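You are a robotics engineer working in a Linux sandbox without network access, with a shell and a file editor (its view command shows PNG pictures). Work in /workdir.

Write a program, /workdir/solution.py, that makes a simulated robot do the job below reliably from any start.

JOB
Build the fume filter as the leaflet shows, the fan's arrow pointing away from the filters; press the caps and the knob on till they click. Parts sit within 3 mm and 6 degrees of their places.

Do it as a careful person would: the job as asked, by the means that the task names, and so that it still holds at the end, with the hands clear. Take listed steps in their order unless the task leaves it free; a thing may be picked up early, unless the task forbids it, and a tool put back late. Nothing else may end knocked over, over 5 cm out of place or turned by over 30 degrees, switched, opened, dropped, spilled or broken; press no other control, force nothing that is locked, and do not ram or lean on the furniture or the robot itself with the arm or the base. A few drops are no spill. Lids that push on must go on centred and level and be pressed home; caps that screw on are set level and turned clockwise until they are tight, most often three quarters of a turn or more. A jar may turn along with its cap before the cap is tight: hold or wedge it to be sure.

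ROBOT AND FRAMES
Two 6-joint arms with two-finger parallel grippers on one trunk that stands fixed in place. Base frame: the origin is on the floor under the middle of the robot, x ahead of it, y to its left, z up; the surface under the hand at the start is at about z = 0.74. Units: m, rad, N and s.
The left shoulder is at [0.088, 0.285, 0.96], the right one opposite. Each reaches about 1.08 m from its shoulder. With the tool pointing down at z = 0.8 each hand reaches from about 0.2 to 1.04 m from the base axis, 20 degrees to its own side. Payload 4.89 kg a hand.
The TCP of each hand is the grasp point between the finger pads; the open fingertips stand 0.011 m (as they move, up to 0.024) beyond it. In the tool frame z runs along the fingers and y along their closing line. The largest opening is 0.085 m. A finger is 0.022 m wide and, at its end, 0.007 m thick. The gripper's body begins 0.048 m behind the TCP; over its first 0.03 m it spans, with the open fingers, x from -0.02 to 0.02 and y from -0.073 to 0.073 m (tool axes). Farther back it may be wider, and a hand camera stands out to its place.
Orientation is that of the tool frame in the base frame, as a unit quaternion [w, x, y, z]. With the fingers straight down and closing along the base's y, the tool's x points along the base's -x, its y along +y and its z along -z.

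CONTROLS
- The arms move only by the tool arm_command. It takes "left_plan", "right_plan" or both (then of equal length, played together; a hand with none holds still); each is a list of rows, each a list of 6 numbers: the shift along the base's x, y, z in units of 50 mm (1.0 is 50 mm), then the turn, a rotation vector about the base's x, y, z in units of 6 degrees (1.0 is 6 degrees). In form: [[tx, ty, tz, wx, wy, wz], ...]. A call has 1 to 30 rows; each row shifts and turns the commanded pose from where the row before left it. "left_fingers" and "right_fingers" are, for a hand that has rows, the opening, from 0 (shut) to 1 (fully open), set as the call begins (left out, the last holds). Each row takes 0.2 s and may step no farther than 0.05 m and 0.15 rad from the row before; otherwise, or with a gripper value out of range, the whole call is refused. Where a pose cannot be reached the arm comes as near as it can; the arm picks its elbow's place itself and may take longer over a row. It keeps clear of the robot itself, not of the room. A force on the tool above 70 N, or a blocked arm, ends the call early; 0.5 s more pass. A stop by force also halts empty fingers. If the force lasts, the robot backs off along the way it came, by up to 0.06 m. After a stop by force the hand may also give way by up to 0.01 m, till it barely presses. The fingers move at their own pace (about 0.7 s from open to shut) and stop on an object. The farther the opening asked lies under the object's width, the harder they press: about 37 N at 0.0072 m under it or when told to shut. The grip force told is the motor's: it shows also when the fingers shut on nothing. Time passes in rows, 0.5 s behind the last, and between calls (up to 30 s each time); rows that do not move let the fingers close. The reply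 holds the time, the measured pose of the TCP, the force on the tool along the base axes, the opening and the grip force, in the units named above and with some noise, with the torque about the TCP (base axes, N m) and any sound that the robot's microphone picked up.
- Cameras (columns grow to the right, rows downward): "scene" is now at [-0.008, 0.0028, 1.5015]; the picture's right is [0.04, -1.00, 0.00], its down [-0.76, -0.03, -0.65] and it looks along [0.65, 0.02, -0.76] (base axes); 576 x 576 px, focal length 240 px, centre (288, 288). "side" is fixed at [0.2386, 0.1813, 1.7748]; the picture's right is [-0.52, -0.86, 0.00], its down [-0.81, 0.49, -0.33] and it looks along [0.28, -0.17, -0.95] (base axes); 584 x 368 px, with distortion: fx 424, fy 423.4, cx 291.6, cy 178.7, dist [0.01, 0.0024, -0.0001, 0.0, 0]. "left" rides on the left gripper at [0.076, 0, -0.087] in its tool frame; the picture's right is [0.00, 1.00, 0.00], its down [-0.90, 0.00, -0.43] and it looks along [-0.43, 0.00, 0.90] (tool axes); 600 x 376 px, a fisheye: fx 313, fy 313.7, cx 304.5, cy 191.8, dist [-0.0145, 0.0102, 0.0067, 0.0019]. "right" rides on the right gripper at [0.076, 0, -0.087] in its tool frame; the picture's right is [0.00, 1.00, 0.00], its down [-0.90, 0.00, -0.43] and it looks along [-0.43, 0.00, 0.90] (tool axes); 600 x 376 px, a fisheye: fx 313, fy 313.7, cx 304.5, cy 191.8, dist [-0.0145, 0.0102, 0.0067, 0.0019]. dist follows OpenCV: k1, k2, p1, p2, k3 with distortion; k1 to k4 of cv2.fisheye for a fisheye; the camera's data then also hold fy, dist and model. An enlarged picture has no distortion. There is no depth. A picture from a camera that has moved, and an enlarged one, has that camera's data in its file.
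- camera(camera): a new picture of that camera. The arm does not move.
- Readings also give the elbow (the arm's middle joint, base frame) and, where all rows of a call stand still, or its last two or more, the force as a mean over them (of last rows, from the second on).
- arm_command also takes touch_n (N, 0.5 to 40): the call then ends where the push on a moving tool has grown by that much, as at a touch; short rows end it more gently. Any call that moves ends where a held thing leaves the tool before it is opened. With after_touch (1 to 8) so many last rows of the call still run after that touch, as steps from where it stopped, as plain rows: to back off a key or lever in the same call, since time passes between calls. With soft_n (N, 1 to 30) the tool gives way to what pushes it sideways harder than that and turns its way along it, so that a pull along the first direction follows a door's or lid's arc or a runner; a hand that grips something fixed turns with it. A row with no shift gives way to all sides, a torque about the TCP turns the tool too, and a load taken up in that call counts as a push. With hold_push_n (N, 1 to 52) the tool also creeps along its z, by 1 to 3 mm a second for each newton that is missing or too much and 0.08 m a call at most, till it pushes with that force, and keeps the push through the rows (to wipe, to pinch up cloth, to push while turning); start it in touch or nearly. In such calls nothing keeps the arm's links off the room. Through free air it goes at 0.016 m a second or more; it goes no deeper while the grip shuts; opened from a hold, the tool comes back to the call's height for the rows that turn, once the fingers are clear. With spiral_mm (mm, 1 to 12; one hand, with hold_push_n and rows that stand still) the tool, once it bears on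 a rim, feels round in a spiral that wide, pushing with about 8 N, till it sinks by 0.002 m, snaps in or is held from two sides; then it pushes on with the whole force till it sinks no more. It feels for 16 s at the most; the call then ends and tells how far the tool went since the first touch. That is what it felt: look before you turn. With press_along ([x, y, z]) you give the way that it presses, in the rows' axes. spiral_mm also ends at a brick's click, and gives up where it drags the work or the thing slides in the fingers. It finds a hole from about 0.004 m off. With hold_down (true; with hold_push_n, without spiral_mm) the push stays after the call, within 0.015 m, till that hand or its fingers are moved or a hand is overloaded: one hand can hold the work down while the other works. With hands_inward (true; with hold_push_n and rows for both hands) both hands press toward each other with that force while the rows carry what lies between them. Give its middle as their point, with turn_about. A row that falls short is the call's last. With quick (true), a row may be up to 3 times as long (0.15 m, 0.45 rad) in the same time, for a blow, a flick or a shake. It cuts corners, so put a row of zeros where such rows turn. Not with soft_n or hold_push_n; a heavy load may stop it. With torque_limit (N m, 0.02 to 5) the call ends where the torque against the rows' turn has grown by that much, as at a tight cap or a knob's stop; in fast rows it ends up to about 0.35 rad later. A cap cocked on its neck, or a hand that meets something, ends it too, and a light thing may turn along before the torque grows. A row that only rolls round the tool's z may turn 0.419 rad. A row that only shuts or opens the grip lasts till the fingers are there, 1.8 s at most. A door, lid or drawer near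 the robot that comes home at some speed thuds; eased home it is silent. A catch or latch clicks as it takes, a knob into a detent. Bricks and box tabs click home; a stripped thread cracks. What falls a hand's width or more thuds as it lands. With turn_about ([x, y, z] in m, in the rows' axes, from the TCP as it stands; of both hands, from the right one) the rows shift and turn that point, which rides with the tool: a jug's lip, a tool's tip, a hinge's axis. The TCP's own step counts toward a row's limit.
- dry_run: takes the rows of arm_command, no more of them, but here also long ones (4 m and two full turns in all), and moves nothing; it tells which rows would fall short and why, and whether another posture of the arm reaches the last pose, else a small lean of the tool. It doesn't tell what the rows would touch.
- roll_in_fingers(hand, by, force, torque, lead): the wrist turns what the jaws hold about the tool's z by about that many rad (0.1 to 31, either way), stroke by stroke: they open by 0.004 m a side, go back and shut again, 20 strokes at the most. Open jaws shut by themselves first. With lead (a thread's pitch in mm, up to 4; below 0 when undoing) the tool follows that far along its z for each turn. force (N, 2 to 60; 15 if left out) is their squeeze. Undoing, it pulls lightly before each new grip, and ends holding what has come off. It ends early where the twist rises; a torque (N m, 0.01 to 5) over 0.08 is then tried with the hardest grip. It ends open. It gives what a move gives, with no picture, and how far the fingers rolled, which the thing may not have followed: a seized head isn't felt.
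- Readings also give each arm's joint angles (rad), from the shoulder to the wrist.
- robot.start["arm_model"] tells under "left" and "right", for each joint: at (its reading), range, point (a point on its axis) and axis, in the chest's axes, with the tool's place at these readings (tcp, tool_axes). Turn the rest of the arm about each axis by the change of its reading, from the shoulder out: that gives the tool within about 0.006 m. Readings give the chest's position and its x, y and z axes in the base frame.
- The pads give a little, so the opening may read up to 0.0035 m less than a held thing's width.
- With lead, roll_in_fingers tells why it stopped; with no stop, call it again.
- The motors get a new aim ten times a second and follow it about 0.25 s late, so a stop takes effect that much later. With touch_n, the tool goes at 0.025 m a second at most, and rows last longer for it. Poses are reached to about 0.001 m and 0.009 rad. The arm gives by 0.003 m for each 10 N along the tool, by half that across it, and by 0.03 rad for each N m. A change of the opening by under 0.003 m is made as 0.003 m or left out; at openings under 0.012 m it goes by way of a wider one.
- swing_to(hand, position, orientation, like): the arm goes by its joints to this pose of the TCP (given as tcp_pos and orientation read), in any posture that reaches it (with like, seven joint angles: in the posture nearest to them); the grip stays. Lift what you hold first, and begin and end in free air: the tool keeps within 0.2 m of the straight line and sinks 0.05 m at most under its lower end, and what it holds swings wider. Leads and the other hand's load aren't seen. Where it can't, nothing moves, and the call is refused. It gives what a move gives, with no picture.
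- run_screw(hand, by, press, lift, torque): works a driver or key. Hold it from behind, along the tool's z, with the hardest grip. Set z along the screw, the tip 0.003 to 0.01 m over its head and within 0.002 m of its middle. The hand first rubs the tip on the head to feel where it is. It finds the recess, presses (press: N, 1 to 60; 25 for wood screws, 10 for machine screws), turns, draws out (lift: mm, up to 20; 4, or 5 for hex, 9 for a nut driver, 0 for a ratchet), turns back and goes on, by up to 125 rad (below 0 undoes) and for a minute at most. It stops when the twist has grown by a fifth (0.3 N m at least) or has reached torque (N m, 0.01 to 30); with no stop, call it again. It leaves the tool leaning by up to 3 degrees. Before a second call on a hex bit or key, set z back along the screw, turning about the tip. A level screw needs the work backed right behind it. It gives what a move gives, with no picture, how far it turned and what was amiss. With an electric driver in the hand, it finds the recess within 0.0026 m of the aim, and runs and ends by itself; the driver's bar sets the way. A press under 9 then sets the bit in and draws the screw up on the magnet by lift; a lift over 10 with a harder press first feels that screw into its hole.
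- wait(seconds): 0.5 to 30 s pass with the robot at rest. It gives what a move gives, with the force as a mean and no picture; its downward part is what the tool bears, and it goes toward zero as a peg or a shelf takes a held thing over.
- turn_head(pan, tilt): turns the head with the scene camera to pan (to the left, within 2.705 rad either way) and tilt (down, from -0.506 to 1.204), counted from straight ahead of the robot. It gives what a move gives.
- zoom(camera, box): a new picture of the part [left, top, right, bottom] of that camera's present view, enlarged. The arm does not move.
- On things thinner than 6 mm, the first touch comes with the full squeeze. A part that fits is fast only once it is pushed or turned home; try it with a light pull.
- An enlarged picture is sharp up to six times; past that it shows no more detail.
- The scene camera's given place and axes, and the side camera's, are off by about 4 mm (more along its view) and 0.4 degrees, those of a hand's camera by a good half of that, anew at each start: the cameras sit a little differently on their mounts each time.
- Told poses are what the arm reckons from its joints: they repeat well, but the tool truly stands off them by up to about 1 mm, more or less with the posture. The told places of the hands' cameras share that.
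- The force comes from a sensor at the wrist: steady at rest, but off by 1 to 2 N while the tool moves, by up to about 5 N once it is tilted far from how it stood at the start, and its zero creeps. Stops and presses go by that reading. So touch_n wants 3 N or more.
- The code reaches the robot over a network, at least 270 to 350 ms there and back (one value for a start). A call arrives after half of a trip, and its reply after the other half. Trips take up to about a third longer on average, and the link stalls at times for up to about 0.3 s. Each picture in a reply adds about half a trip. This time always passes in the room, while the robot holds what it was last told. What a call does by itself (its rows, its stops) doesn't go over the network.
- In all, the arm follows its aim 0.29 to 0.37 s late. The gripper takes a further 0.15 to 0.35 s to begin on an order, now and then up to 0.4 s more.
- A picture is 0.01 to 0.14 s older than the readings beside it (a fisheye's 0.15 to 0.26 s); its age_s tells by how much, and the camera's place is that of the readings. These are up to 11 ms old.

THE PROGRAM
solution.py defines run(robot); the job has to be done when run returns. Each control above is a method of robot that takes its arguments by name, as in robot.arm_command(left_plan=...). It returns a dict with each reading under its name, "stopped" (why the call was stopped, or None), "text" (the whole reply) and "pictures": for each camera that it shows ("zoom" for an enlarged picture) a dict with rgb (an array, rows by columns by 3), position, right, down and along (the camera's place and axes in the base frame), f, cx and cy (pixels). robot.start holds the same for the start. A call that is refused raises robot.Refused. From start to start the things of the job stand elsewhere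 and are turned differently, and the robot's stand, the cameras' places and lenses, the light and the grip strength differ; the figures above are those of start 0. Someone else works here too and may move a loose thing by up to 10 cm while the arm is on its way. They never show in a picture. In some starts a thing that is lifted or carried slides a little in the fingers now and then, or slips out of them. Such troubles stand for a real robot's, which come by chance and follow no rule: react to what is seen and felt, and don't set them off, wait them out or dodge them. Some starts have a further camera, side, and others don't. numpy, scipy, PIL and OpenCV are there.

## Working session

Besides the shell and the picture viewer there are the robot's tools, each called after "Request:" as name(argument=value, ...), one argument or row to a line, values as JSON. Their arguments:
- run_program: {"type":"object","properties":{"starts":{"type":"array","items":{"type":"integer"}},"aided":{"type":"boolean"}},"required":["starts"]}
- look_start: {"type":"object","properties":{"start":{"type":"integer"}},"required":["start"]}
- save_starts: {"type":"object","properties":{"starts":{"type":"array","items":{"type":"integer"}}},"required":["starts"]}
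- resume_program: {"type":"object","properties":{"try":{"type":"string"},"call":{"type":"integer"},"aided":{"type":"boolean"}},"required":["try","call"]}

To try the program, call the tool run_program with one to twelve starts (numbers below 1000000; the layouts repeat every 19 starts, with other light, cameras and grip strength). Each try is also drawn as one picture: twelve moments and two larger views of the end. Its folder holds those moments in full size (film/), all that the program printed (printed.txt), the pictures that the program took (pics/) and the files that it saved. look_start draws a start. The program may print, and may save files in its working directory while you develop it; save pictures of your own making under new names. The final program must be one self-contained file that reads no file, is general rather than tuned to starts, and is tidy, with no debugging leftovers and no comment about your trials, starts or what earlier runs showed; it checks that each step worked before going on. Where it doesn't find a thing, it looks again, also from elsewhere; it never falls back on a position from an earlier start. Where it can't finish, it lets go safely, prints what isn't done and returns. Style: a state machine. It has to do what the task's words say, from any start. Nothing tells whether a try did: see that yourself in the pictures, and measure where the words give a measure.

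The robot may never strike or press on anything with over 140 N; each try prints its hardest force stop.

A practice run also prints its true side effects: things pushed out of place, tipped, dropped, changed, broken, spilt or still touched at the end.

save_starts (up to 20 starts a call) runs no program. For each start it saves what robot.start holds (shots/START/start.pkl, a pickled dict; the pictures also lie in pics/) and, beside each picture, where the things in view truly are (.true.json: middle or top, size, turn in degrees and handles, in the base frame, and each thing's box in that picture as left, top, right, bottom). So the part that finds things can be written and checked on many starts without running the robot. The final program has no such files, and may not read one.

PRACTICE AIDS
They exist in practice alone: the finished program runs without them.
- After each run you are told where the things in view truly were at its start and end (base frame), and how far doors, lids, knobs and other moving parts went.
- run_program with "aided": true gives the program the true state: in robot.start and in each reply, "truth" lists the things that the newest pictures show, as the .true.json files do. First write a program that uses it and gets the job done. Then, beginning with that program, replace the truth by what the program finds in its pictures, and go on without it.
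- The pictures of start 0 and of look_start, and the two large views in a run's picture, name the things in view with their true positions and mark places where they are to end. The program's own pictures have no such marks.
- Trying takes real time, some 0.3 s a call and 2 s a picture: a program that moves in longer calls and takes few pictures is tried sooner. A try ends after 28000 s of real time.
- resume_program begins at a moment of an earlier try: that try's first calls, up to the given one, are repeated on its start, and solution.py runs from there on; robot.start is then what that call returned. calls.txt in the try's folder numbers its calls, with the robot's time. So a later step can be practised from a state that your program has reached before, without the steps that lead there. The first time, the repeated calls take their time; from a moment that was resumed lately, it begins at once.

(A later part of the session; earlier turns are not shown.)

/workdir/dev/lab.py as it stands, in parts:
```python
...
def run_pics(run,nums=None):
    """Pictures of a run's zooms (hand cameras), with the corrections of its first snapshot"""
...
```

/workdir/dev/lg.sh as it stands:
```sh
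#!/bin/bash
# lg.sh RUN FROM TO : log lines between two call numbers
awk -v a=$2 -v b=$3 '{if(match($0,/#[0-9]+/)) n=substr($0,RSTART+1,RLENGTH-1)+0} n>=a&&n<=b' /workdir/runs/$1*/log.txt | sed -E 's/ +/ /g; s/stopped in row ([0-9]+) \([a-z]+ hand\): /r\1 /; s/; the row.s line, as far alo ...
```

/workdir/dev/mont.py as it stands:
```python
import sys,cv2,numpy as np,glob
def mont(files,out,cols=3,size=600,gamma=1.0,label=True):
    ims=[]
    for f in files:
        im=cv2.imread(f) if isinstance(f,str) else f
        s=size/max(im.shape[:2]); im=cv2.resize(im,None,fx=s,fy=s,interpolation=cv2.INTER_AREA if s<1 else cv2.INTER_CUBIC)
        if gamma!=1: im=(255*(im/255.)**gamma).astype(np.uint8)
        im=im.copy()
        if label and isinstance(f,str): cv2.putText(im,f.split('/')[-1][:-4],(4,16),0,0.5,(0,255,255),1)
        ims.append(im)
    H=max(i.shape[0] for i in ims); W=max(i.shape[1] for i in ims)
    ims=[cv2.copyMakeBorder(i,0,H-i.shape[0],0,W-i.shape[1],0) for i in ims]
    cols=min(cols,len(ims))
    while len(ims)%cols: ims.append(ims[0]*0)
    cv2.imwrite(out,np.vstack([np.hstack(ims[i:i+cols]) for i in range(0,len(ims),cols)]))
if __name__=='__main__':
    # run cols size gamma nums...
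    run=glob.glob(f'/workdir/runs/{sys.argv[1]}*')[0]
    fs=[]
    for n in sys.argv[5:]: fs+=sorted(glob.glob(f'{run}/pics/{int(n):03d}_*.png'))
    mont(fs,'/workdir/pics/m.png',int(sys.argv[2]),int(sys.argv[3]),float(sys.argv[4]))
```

View /workdir/pics/m.png

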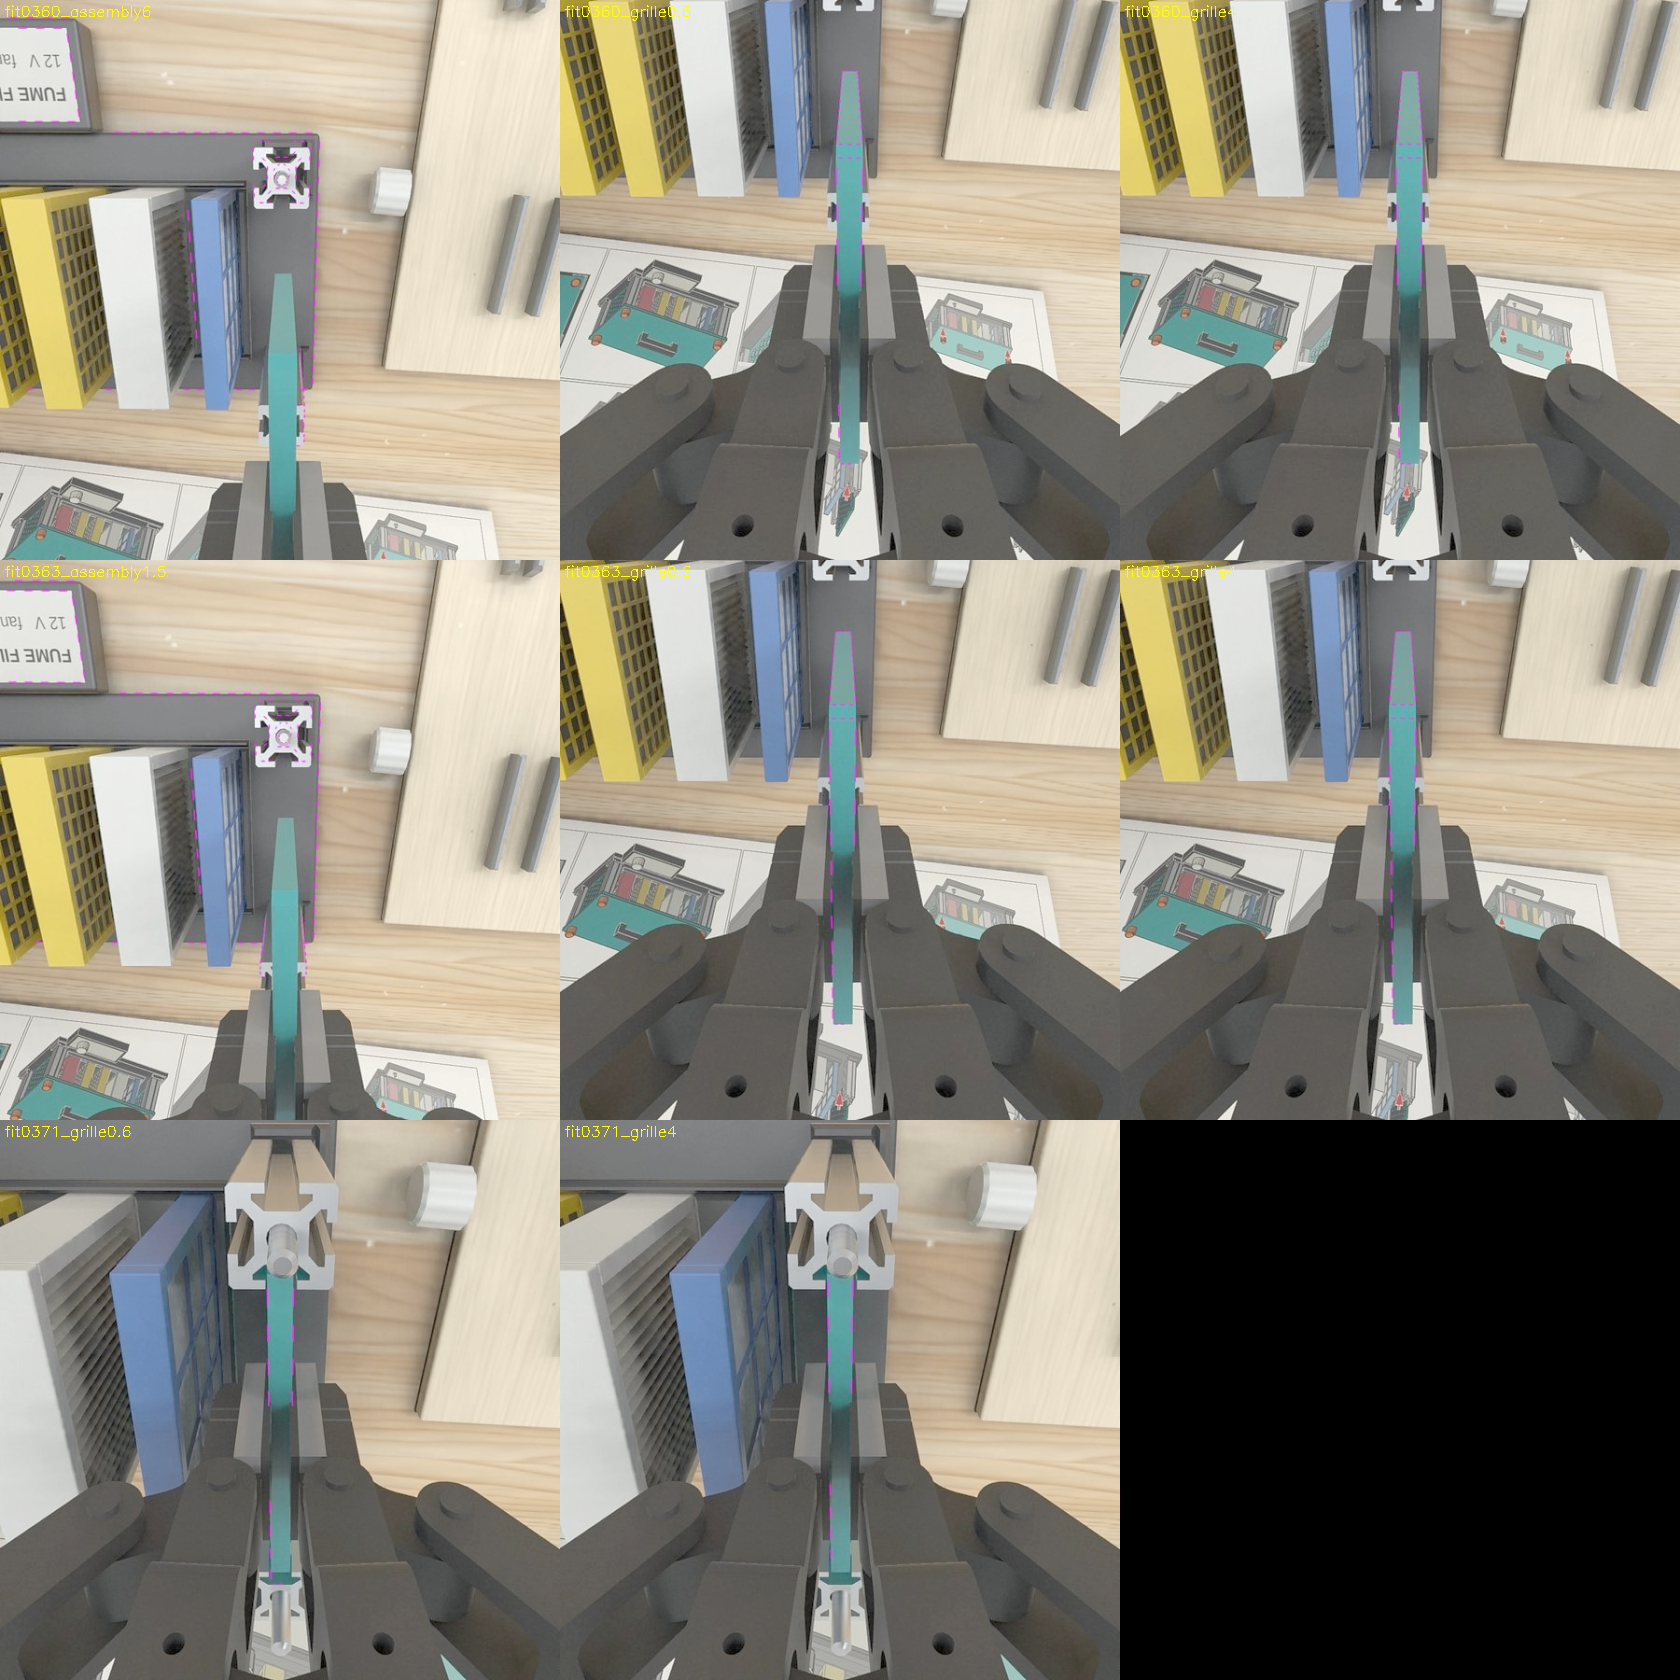

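```bash
cd /workdir; cat dev/zm.py; ls runs/018_start137/pics | head -40 | tr '\n' ' '; grep -n "fit#.*assembly s=1.5" runs/018_start137/log.txt | head -12 | cut -c1-60
```

```text
"""zm.py RUN cols size gamma calls... : montage of the zoom pictures taken in these calls (or the next zoom after)"""
import sys,glob,os
sys.path.insert(0,'/workdir/dev')
from mont import *
d=glob.glob(f'/workdir/runs/{sys.argv[1]}*')[0]
zs=sorted(glob.glob(d+'/pics/*_zoom.png'),key=lambda f:int(os.path.basename(f).split('_')[0]))
calls=[int(l.split()[0]) for l in open(d+'/calls.txt') if l.split()[-1]=='zoom']
ims=[]
for a in sys.argv[5:]:
    if a[0]=='f': fs=sorted(glob.glob(f'{d}/fit{int(a[1:]):04d}_*')); ims+=fs; continue
    n,f=next((n,f) for n,f in zip(calls,zs) if n>=int(a)); im=cv2.imread(f); cv2.putText(im,str(n),(4,30),0,1,(0,0,255),2); ims.append(im)
mont(ims,'/workdir/pics/m.png',int(sys.argv[2]),int(sys.argv[3]),float(sys.argv[4]))
000_left.json 000_left.png 000_right.json 000_right.png 000_scene.json 000_scene.png 000_side.json 000_side.png 005_zoom.json 005_zoom.png 010_zoom.json 010_zoom.png 013_zoom.json 013_zoom.png 015_zoom.json 015_zoom.png 018_zoom.json 018_zoom.png 021_zoom.json 021_zoom.png 023_zoom.json 023_zoom.png 026_zoom.json 026_zoom.png 028_zoom.json 028_zoom.png 032_zoom.json 032_zoom.png 036_zoom.json 036_zoom.png 038_zoom.json 038_zoom.png 041_zoom.json 041_zoom.png 044_zoom.json 044_zoom.png 048_zoom.json 048_zoom.png 051_zoom.json 051_zoom.png 53:    fit#61 assembly s=1.5 q=0.84 [-0.09  0.1  -0.06  0.01
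102:    fit#87 assembly s=1.5 q=0.82 [-0.32 -0.03  0.16 -0. 
156:    fit#118 assembly s=1.5 q=0.89 [-0.05 -0.04  0.09 -0.
204:    fit#143 assembly s=1.5 q=0.78 [ 0.04 -0.16  0.   -0.
254:    fit#170 assembly s=1.5 q=0.77 [ 0.09 -0.27  0.11  0.
297:    fit#193 assembly s=1.5 q=0.82 [ 0.14 -0.24  0.19  0.
343:    fit#219 assembly s=1.5 q=0.71 [ 0.29 -0.2  -0.17  0.
395:    fit#248 assembly s=1.5 q=0.76 [ 0.2  -0.08 -0.07  0.
440:    fit#273 assembly s=1.5 q=0.82 [ 0.11  0.48  0.08  0.
505:    fit#312 assembly s=1.5 q=0.90 [-0.05 -0.02  0.24  0.
533:    fit#327 assembly s=1.5 q=0.85 [-0.2   0.06  0.2  -0.
560:    fit#341 assembly s=1.5 q=0.88 [ 0.26 -0.06 -0.06 -0.
```

```bash
cd /workdir; python3 dev/zm.py 018_start137 2 750 0.5 61 87 118 312
```

```text
(no output)
```

View /workdir/pics/m.png

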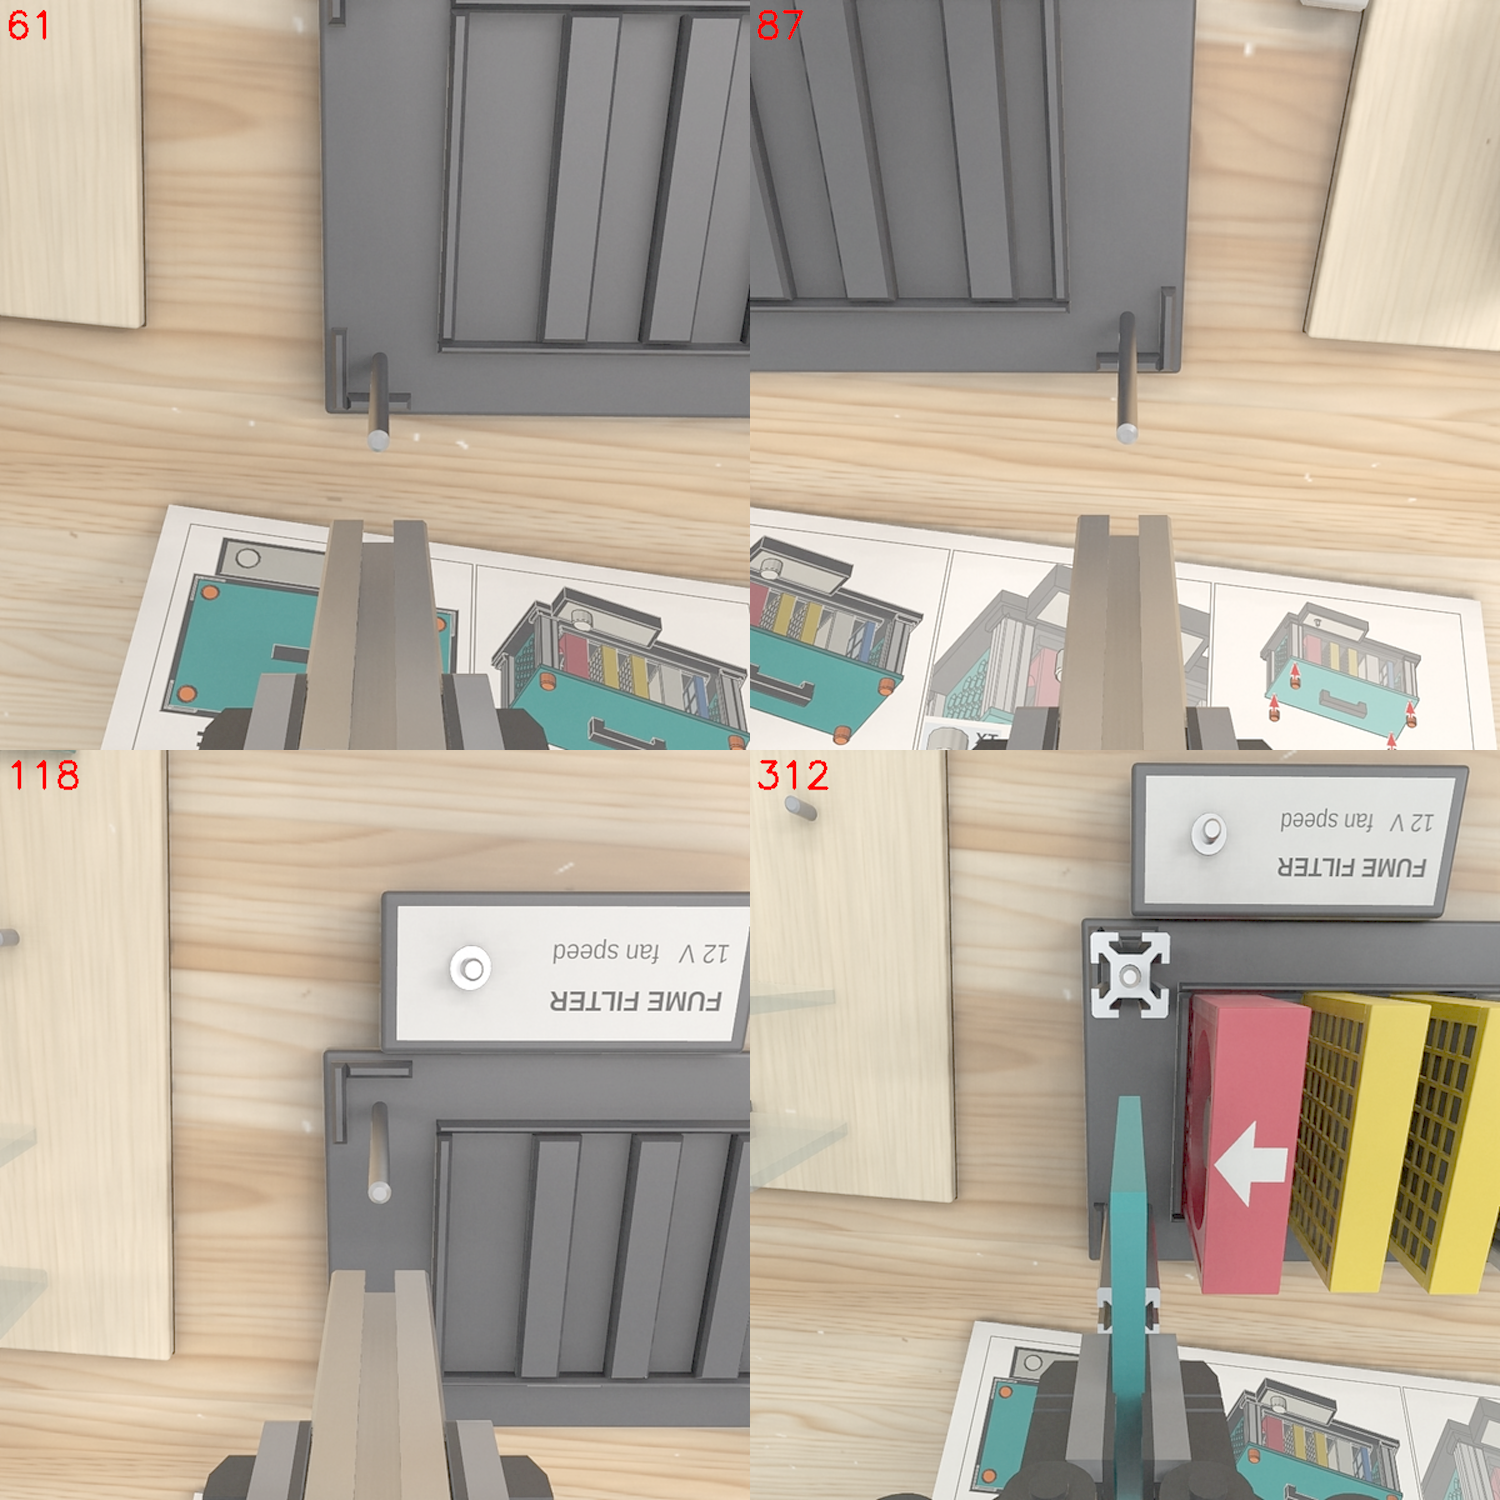

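```bash
cd /workdir; cat dev/lab.py | head -70; python3 dev/zm.py 018_start137 3 600 0.8 371 384 350
```

```text
"""dev helpers: load sources, data, draw overlays"""
import glob,pickle,json,sys,os
for f in sorted(glob.glob('/workdir/dev/src/[0-7]*.py')): exec(compile(open(f).read(),f,'exec'),globals())
sys.path.insert(0,'/workdir/dev')
from mont import mont
np.set_printoptions(precision=2,suppress=True,linewidth=160)
class Cam:
    def __init__(s): s.correction=np.eye(4)
def load8(path):
    d=pickle.load(open(path,'rb')); cams={n:Cam() for n in('left','right',None)}
    for p in d['pics']:
        p['pic']=Picture(p['data'],cams[p['hand']],placed(p['tool'],gripper_boxes(p['opening'])) if p['hand'] else [])
    d['cams']=cams
    return d
def draw(pic,items,gamma=0.7,up=1):
    im=(255*(pic.rgb[...,::-1]/255)**gamma).astype(np.uint8).copy()
    if up!=1: im=cv2.resize(im,None,fx=up,fy=up,interpolation=cv2.INTER_CUBIC)
    for it in items:
        shape,T=it[:2]; others=it[2] if len(it)>2 else ()
        pts,al,out,sh,_=outline(shape,T,pic,others)
        if not len(pts): continue
        a=(pic.project(pts-al*0.6)+.5)*up-.5; b=(pic.project(pts+al*0.6)+.5)*up-.5
        for p,q in zip(a,b): cv2.line(im,tuple((p*16).astype(int).tolist()),tuple((q*16).astype(int).tolist()),(255,0,255),1,cv2.LINE_AA,4)
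    return im
def show(T): return np.r_[T[:3,3]*1000,np.degrees(turn_of(T[:3,:3]))]
def dimfit(builder,D,free,groups,widths,spread,cam_sig=(1e-9,1e-9),others=(),verbose=True):
    """groups: list of dict(T,pics,cam); joint fit of dims, poses, camera corrections"""
    n=len(free)
    for g in groups: g.setdefault('T0',g['T'].copy())
    for width in np.array(widths)*MM:
        S=builder(D); dE=[]
        for k in free:
            for eps in(1e-3,-1e-3):
                E2=builder({**D,k:D[k]+eps}).edges
                if E2.shape==S.edges.shape: dE.append((E2-S.edges)/eps); break
            else: dE.append(S.edges*0)
        dE=np.array(dE).reshape(n,*S.edges.shape)
        N=n+12*len(groups); H=np.zeros((N,N)); b=np.zeros(N); H[:n,:n]+=np.eye(n)/2.0**2; res=[]
        for gi,g in enumerate(groups):
            sl=np.r_[np.arange(n),n+12*gi+np.arange(12)]
            st=np.diag(1/np.square(list(g.get('spread',spread))+[cam_sig[0]]*3+[cam_sig[1]]*3))
            T=g['T']; c=g['cam'].correction
            gone=np.r_[T[:3,3]-g['T0'][:3,3],turn_of(T[:3,:3]@g['T0'][:3,:3].T),c[:3,3],turn_of(c[:3,:3])]*np.r_[np.ones(6),np.ones(6)*(cam_sig[0]>1e-8)]
            H[np.ix_(sl[n:],sl[n:])]+=st; b[sl[n:]]-=st@gone
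            for pic in g['pics']:
                J,offs,ws,sc=probe(S,T,pic,g.get('others',others),np.diag([width]*3+[0]*3))
                if not len(J): continue
                _,_,out,_,keep=outline(S,T,pic,g.get('others',others))
                Jd=np.stack([((dE[i][keep,:3]@T[:3,:3].T+dE[i][keep,12:13]*out)*J[:,:3]).sum(1) for i in range(n)],1) if n else np.zeros((len(J),0))
                J=np.c_[Jd,J]
                ag=ws/(1+(offs/np.hypot(1.2,width*sc)[:,None])**2)**2; bi=ag.argmax(1); r_=np.arange(len(J))
                off,w=offs[r_,bi],ag[r_,bi]/np.hypot(.8,.3*MM*sc)**2
                H[np.ix_(sl,sl)]+=J.T@(J*w[:,None]); b[sl]+=J.T@(w*off); res.append(np.c_[off,w])
        x=np.linalg.solve(H,b)
        for i,k in enumerate(free): D[k]+=x[i]
        for gi,g in enumerate(groups):
            s=x[n+12*gi:n+12*gi+12]; g['T']=nudged(g['T'],s[:6]); g['cam'].correction=g['cam'].correction@pose(s[6:9],turn(s[9:]))
    sd=np.sqrt(np.diag(np.linalg.inv(H)))[:n]; res=np.vstack(res)
    if verbose: print(' '.join(f'{k}={D[k]:.2f}({s:.2f})' for k,s in zip(free,sd)),'| median px',np.median(np.abs(res[:,0])).round(2))
def run_pics(run,nums=None):
    """Pictures of a run's zooms (hand cameras), with the corrections of its first snapshot"""
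    d=glob.glob(f'/workdir/runs/{run}*')[0]; snap=pickle.load(open(sorted(glob.glob(d+'/snap*.pkl'))[0],'rb'))
    zs=sorted(glob.glob(d+'/pics/*_zoom.json'),key=lambda f:int(os.path.basename(f).split('_')[0]))
    calls=[int(l.split()[0]) for l in open(d+'/calls.txt') if l.split()[-1]=='zoom']
    hand,o,state={}, {}, ('l',85)
    import re
    lines={int(m.group(1)):(m.group(2),float(m.group(3))) for m in (re.match(r'\s+#(\d+) \d+s ([lr]) .* o ([\d.]+)',l) for l in open(d+'/log.txt')) if m}
    out={}
    for n,f in zip(calls,zs):
        if nums is not None and n not in nums: continue
```

View /workdir/pics/m.png

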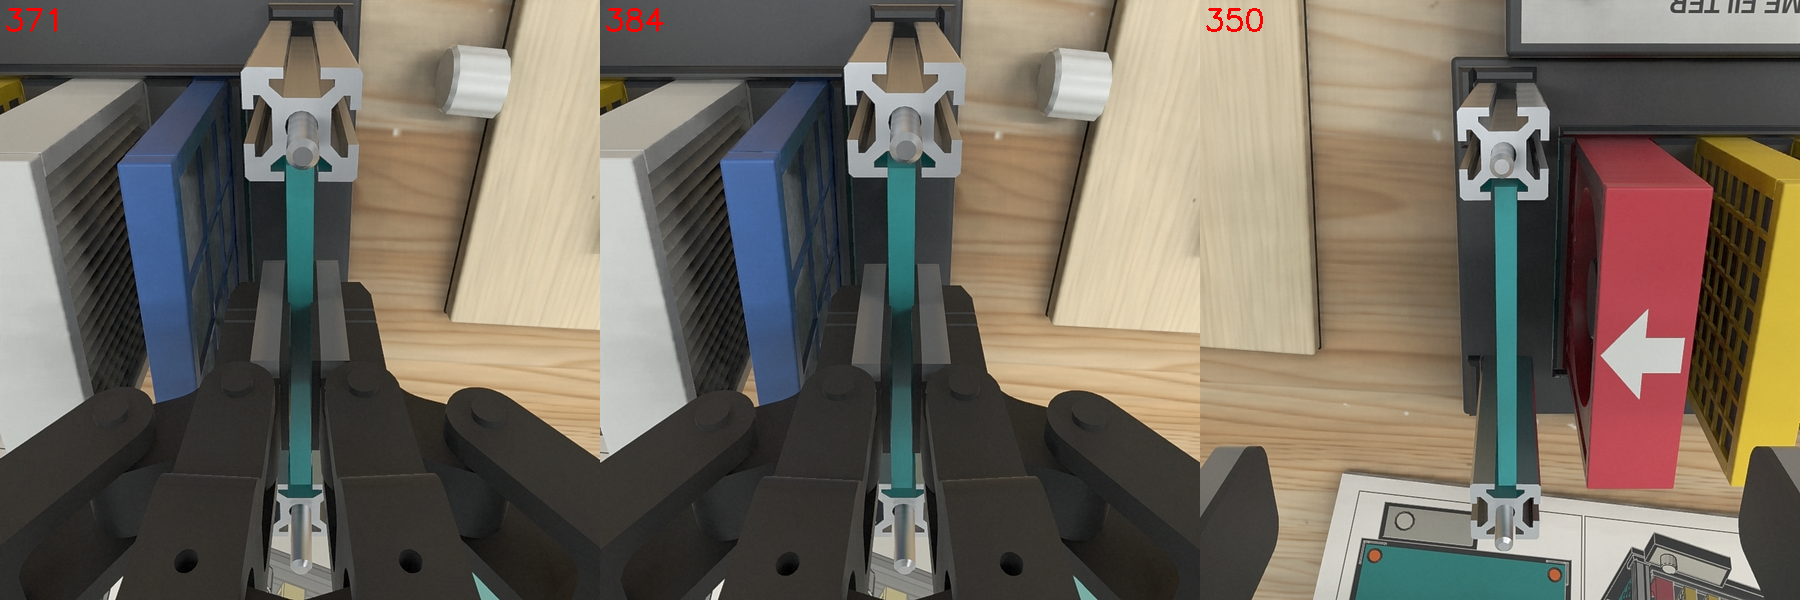

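```bash
cd /workdir; cat > /tmp/a.py <<'E'
from lab import *
P=run_pics('018_start137',[363,371,384,399,350])
ims=[]
for n,(x,y) in ((363,(305,490)),(371,(300,495)),(399,(300,495)),(350,(305,495))):
    p=P[n] if not isinstance(P[n],tuple) else P[n][0]
    im=(255*(p.rgb[...,::-1]/255)**.7).astype(np.uint8)
    ims.append(cv2.resize(im[y-45:y+45,x-45:x+45],None,fx=4.5,fy=4.5,interpolation=cv2.INTER_CUBIC)); print(p.f,p.centre)
cv2.imwrite('/workdir/pics/m.png',np.hstack(ims))
E
dev/py /tmp/a.py
```

```text
Traceback (most recent call last):
  File "/tmp/a.py", line 5, in <module>
    p=P[n] if not isinstance(P[n],tuple) else P[n][0]
                             ~^^^
IndexError: tuple index out of range
```

View /workdir/pics/m.png

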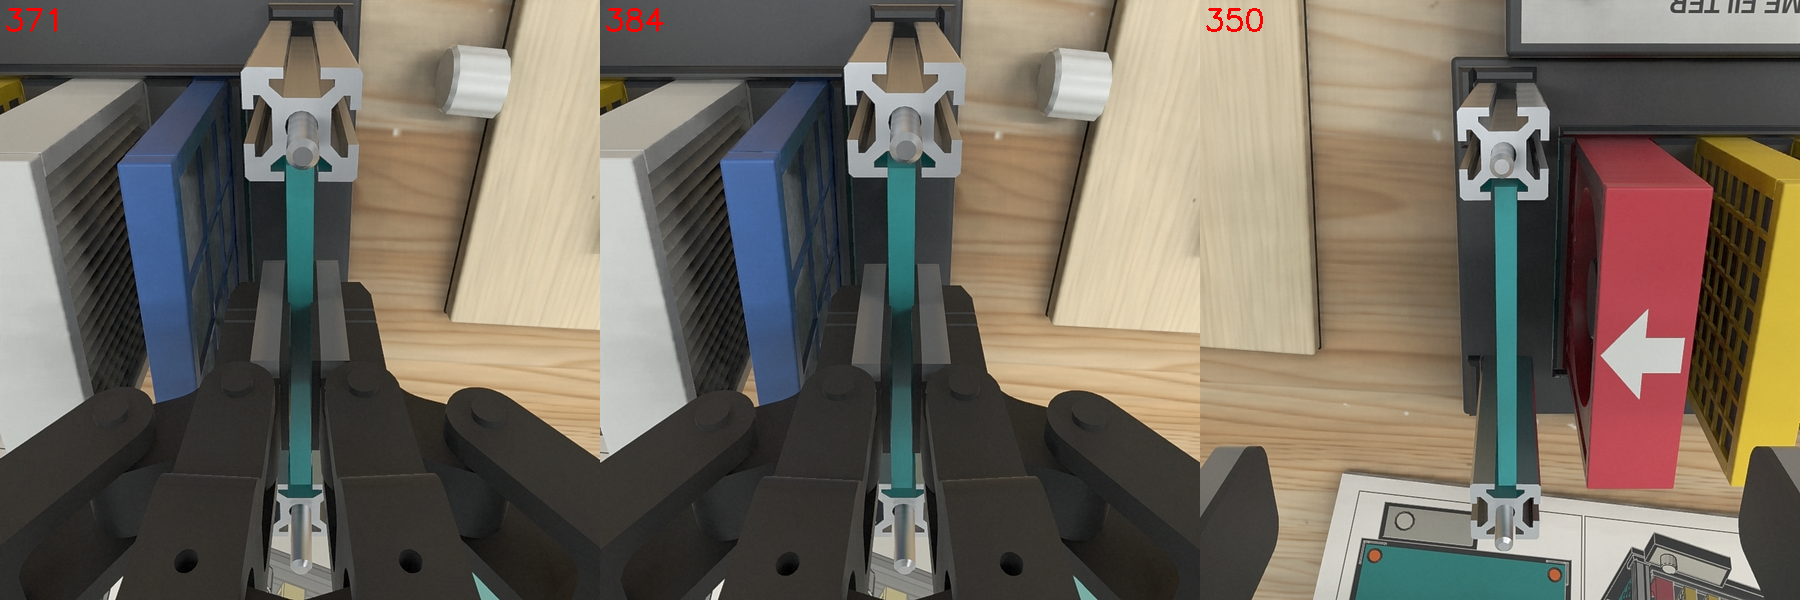

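```bash
cd /workdir; sed -n 70,100p dev/lab.py; cat > /tmp/a.py <<'E'
from lab import *
P=run_pics('018_start137',[362,363,371,384,399,350])
P=[x for x in P if isinstance(x,dict) and 371 in x][0]
ims=[]
for n,(x,y) in ((362,(305,490)),(371,(300,495)),(399,(300,495)),(350,(305,495))):
    p=P[n]
    im=(255*(p.rgb[...,::-1]/255)**.7).astype(np.uint8)
    ims.append(cv2.resize(im[y-45:y+45,x-45:x+45],None,fx=4,fy=4,interpolation=cv2.INTER_CUBIC)); print(p.f,p.centre)
cv2.imwrite('/workdir/pics/m.png',np.hstack(ims))
E
dev/py /tmp/a.py
```

```text
        if nums is not None and n not in nums: continue
        data=json.load(open(f)); data['rgb']=cv2.imread(f[:-4]+'png')[...,::-1]
        if len(data['rgb'])!=600: continue
        h,op=lines[max(k for k in lines if k<n)]; a=snap['arms'][h=='r']; cam=Cam(); cam.correction=a[0]
        out[n]=Picture(data,cam,placed(camera_pose(data)@inverse(a[3]),gripper_boxes(op/1000)))
    return out,snap
SH=dict(BASE=BASE, POST=POST, LID=LID, SCREEN=SCREEN, PLEATED=PLEATED, CARBON=CARBON, FAN=FAN, GRILLE=GRILLE, WINDOW=WINDOW, CAP=CAP, KNOB=KNOB)
class FakeRobot:
    class Refused(Exception): pass
    def __init__(s): s.start=pickle.load(open('/workdir/shots/0/start.pkl','rb'))
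def job_at(run,n):
    """a Job as it was at the last snapshot at or before call n"""
    d=glob.glob(f'/workdir/runs/{run}*')[0]; f=[f for f in sorted(glob.glob(d+'/snap*.pkl')) if int(f[-8:-4])<=n][-1]
    snap=pickle.load(open(f,'rb')); job=Job(FakeRobot())
    job.base,job.leaflet=snap['base'],snap['leaflet']; job.loose=[Part(SH[s],T,m) for s,T,m,c in snap['loose']]; job.ready=True; job.clutter=snap.get('clutter',job.clutter); job.barred=snap.get('barred',[])
    job.built,job.steps=([(SH[s],T) for s,T in snap[k]] for k in('built','steps'))
    job.trays=snap['trays'] if 'trays' in snap else old_trays(run,job); job.exact=int(snap['n'])==n and 'trays' in snap
    for arm,a in zip(job.arms,snap['arms']):
        arm.correction,arm.middle,arm.mount,arm.keep_out,arm.shoulder=a[0],a[1],a[3],job.leaflet,a[4]; arm.pose=arm.aloft(arm.rest)
    return job
def old_trays(run,job):
    f=glob.glob(f'/workdir/runs/{run}*')[0]+'/trays.pkl'
    if not os.path.exists(f):
        pics,snap=run_pics(run,range(1,45)); P=[pics[k] for k in sorted(pics)]; j=Job(FakeRobot()); j.base,j.leaflet=snap['base'],snap['leaflet']
        pickle.dump([b for area in j.areas()[:2] for b in find_tray(P[5:8]+P[13:16],area,j.screens())],open(f,'wb'))
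    return pickle.load(open(f,'rb'))
524.2 [304.3 213.4]
523.2 [301.7 211.2]
521.9 [302.9 214.7]
651.0 [310.3 345.3]
```

View /workdir/pics/m.png

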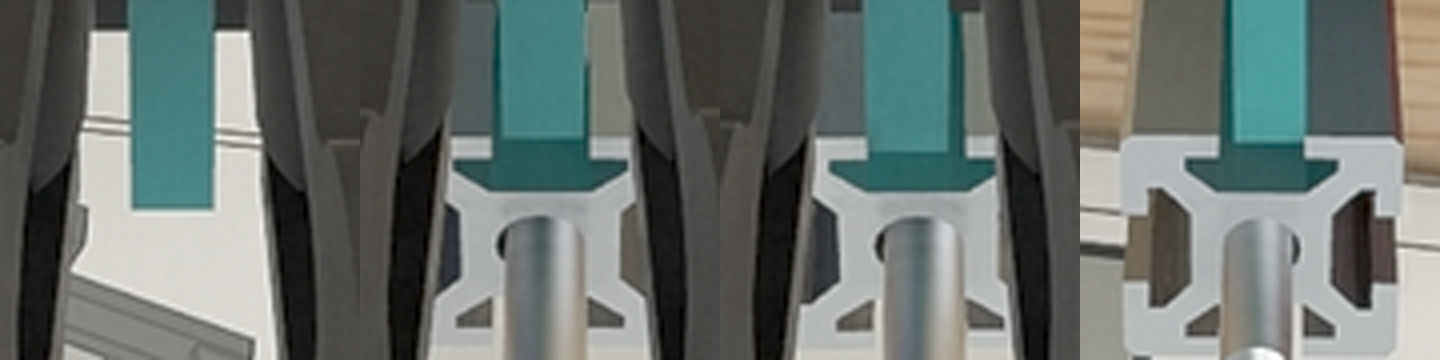

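```bash
cd /workdir; cat > /tmp/a.py <<'E'
from lab import *
N=[359,362,371,374,377,384,387,390,399,402,405,412]
P,_=run_pics('018_start137',N)
ims=[]
for n in N:
    p=P[n]
    im=(255*(p.rgb[...,::-1]/255)**.7).astype(np.uint8)
    s=523/p.f; M=np.array([[s,0,30-p.centre[0]*s],[0,s,170-p.centre[1]*s]])
    im=cv2.warpAffine(im,M,(60,480)); im=cv2.resize(im,None,fx=2,fy=2,interpolation=cv2.INTER_CUBIC); cv2.putText(im,str(n),(4,20),0,.7,(0,0,255),2); ims.append(im)
cv2.imwrite('/workdir/pics/m.png',np.hstack(ims))
E
dev/py /tmp/a.py
```

```text
(no output)
```

View /workdir/pics/m.png

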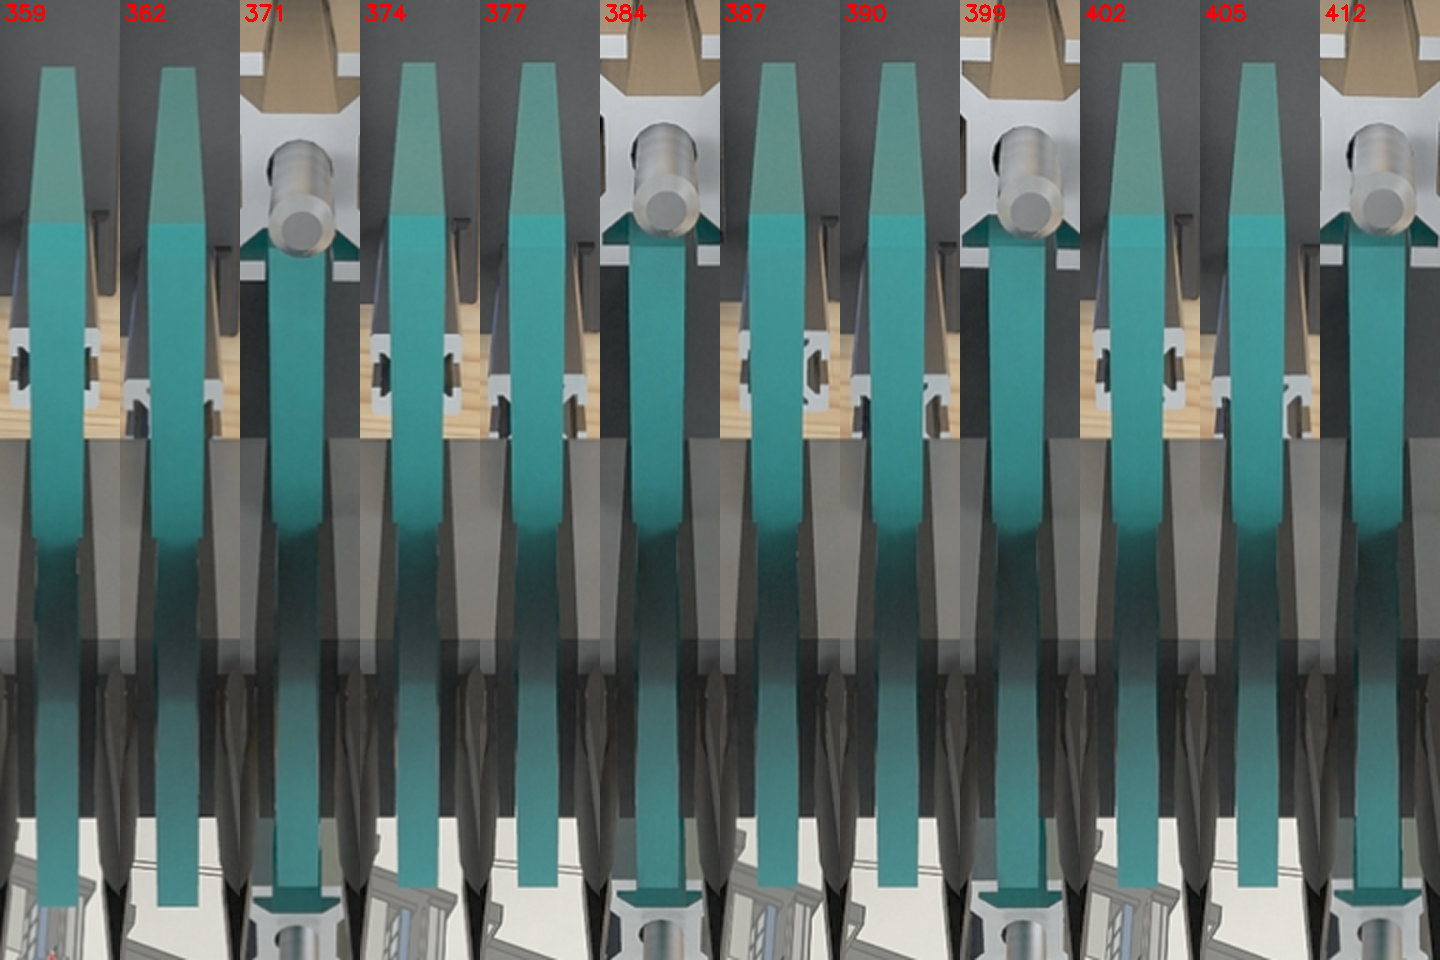

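```bash
cd /workdir; dev/lg.sh 018_start137 375 391 150 | grep "grille s="; echo; dev/lg.sh 018_start137 309 327 150 | grep "grille s=" ; echo; dev/lg.sh 018_start142 352 372 150 | grep "grille s="
```

```text
 fit#375 end grille s=0.6 q=0.85 [ 1.14 0.09 0.34 -0.04 -0.02 -0.05]
 fit#375 end grille s=4 q=0.89 [ 0.69 0.06 2.7 -0.05 0.28 -0.02]
 fit#375 end grille s=4 q=0.89 [ 0.72 0.08 -4.24 -0.05 0.28 -0.02]
 fit#375 end grille s=4 q=0.89 [ 0.75 0.09 -11.17 -0.05 0.28 -0.02]
 fit#378 end grille s=0.6 q=0.89 [-0.09 0.24 0.04 -0. 0.01 0. ]
 fit#378 end grille s=4 q=0.91 [-0.68 0.22 2.55 -0.01 0.29 0.03]
 fit#378 end grille s=4 q=0.91 [-0.59 0.23 -4.34 -0.01 0.29 0.03]
 fit#378 end grille s=4 q=0.90 [ -0.52 0.25 -11.19 -0.01 0.3 0.04]
 fit#384 end grille s=0.6 q=0.84 [-0.22 -0.03 -0.22 -0.02 -0.08 -0.02]
 fit#384 end grille s=4 q=0.83 [-1.01 -0.04 0.27 -0.03 -0.91 -0.01]
 fit#384 end grille s=4 q=0.85 [-0.03 -0.07 -2.14 -0.05 0.68 0.04]
 fit#384 end grille s=4 q=0.71 [-0.11 -0.1 -4.68 -0.07 1.57 0.08]
 fit#388 end grille s=0.6 q=0.85 [ 0.12 -0.07 -0.14 -0.07 0.01 -0.03]
 fit#388 end grille s=4 q=0.87 [-0.48 -0.09 2.7 -0.07 0.35 -0.01]
 fit#388 end grille s=4 q=0.87 [-0.45 -0.13 -4.23 -0.07 0.35 -0.01]
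 fit#388 end grille s=4 q=0.87 [ -0.42 -0.18 -11.17 -0.08 0.34 -0.02]
 fit#391 end grille s=0.6 q=0.88 [ 0.25 0.02 0.07 0.05 0.01 0.03]
 fit#391 end grille s=4 q=0.90 [-0.32 -0.01 2.63 0.04 0.33 0.05]
 fit#391 end grille s=4 q=0.90 [-0.23 0.01 -4.28 0.04 0.33 0.06]
 fit#391 end grille s=4 q=0.90 [ -0.14 0.02 -11.18 0.04 0.33 0.06]

 fit#309 end grille s=0.6 q=0.89 [ 0.02 0.71 0.02 0.13 -0.23 0.11]
 fit#309 end grille s=4 q=0.90 [ 0.12 0.67 -0.48 0.14 -0.34 0.16]
 fit#309 end grille s=4 q=0.89 [ 0.12 0.63 -7.31 0.14 -0.33 0.25]
 fit#309 end grille s=4 q=0.89 [ 0.12 0.69 -14.2 0.14 -0.32 0.19]
 fit#312 end grille s=0.6 q=0.91 [-0.32 -0.14 -0.04 -0.04 -0.08 -0.09]
 fit#312 end grille s=4 q=0.91 [-0.35 -0.12 -0.02 -0.06 -0.11 -0.12]
 fit#312 end grille s=4 q=0.91 [-0.32 -0.1 -6.96 -0.05 -0.11 -0.12]
 fit#312 end grille s=4 q=0.91 [ -0.29 -0.09 -13.9 -0.05 -0.12 -0.12]
 fit#320 end grille s=0.6 q=0.84 [ 0.41 0.37 0.1 0.27 -0.24 -0.09]
 fit#320 end grille s=4 q=0.85 [ 0.06 0.36 2.22 0.25 0.2 -0.09]
 fit#320 end grille s=4 q=0.88 [-0.01 0.31 -1.2 0.22 1.16 -0.01]
 fit#320 end grille s=4 q=0.70 [-0.09 0.3 -3.13 0.21 2.11 -0.02]
 fit#324 end grille s=0.6 q=0.86 [ 0.13 -0.1 -0.3 -0.28 -0.02 -0.02]
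 fit#324 end grille s=4 q=0.90 [-0.51 -0.15 2.72 -0.28 0.31 0.06]
 fit#324 end grille s=4 q=0.90 [-0.44 -0.14 -4.21 -0.28 0.31 0.06]
 fit#324 end grille s=4 q=0.90 [ -0.37 -0.12 -11.14 -0.28 0.31 0.06]
 fit#327 end grille s=0.6 q=0.84 [ 0.22 0.33 0.3 0. 0.09 -0.02]
 fit#327 end grille s=4 q=0.88 [-0.36 0.31 2.88 -0.02 0.38 -0.01]
 fit#327 end grille s=4 q=0.88 [-0.29 0.33 -4.05 -0.01 0.37 -0.01]
 fit#327 end grille s=4 q=0.88 [ -0.22 0.34 -10.97 -0.01 0.37 -0. ]

 fit#352 end grille s=0.6 q=0.84 [ 0.23 -1.35 0.22 -0.12 -0.56 -0.2 ]
 fit#352 end grille s=4 q=0.77 [ 0.77 -1.17 2.17 -0.31 -2.38 -0.31]
 fit#352 end grille s=4 q=0.74 [-0.97 -1.14 2.3 -0.17 -1.65 -0.44]
 fit#352 end grille s=4 q=0.71 [-2.04 -1.14 -4.41 -0.1 0.21 -0.48]
 fit#355 end grille s=0.6 q=0.83 [ 0. 0.11 0.06 0.12 -0.22 0.03]
 fit#355 end grille s=4 q=0.86 [-0.55 0.18 2.37 0.15 -0.03 -0.04]
 fit#355 end grille s=4 q=0.86 [-0.52 0.21 -4.4 0.15 -0.01 -0.04]
 fit#355 end grille s=4 q=0.82 [-1.26 0.27 -7.89 0.17 0.36 -0.04]
 fit#365 end grille s=0.6 q=0.91 [-0.25 0.11 -0.16 0.08 0.01 -0. ]
 fit#365 end grille s=4 q=0.92 [-0.83 0.11 0.24 0.08 -0.42 -0. ]
 fit#365 end grille s=4 q=0.92 [ 0.12 0.16 -2.65 0.11 0.42 -0.08]
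 fit#365 end grille s=4 q=0.72 [ 0.02 0.17 -4.64 0.12 1.59 -0.03]
 fit#369 end grille s=0.6 q=0.85 [ 0.23 -0.03 0.1 -0.08 0.01 0.01]
 fit#369 end grille s=4 q=0.89 [-0.27 0.03 2.29 -0.07 0.28 -0.04]
 fit#369 end grille s=4 q=0.89 [-0.19 0.02 -4.57 -0.07 0.28 -0.04]
 fit#369 end grille s=4 q=0.89 [ -0.11 0.01 -11.46 -0.08 0.28 -0.05]
 fit#372 end grille s=0.6 q=0.83 [-0.03 -0.14 0.03 -0.02 -0.01 0.01]
 fit#372 end grille s=4 q=0.84 [-0.58 -0.11 2.36 -0.02 0.24 -0.02]
 fit#372 end grille s=4 q=0.84 [-0.59 -0.12 -4.41 -0.02 0.25 -0.03]
 fit#372 end grille s=4 q=0.82 [-1.36 -0.04 -7.9 0.02 0.61 -0.11]
```

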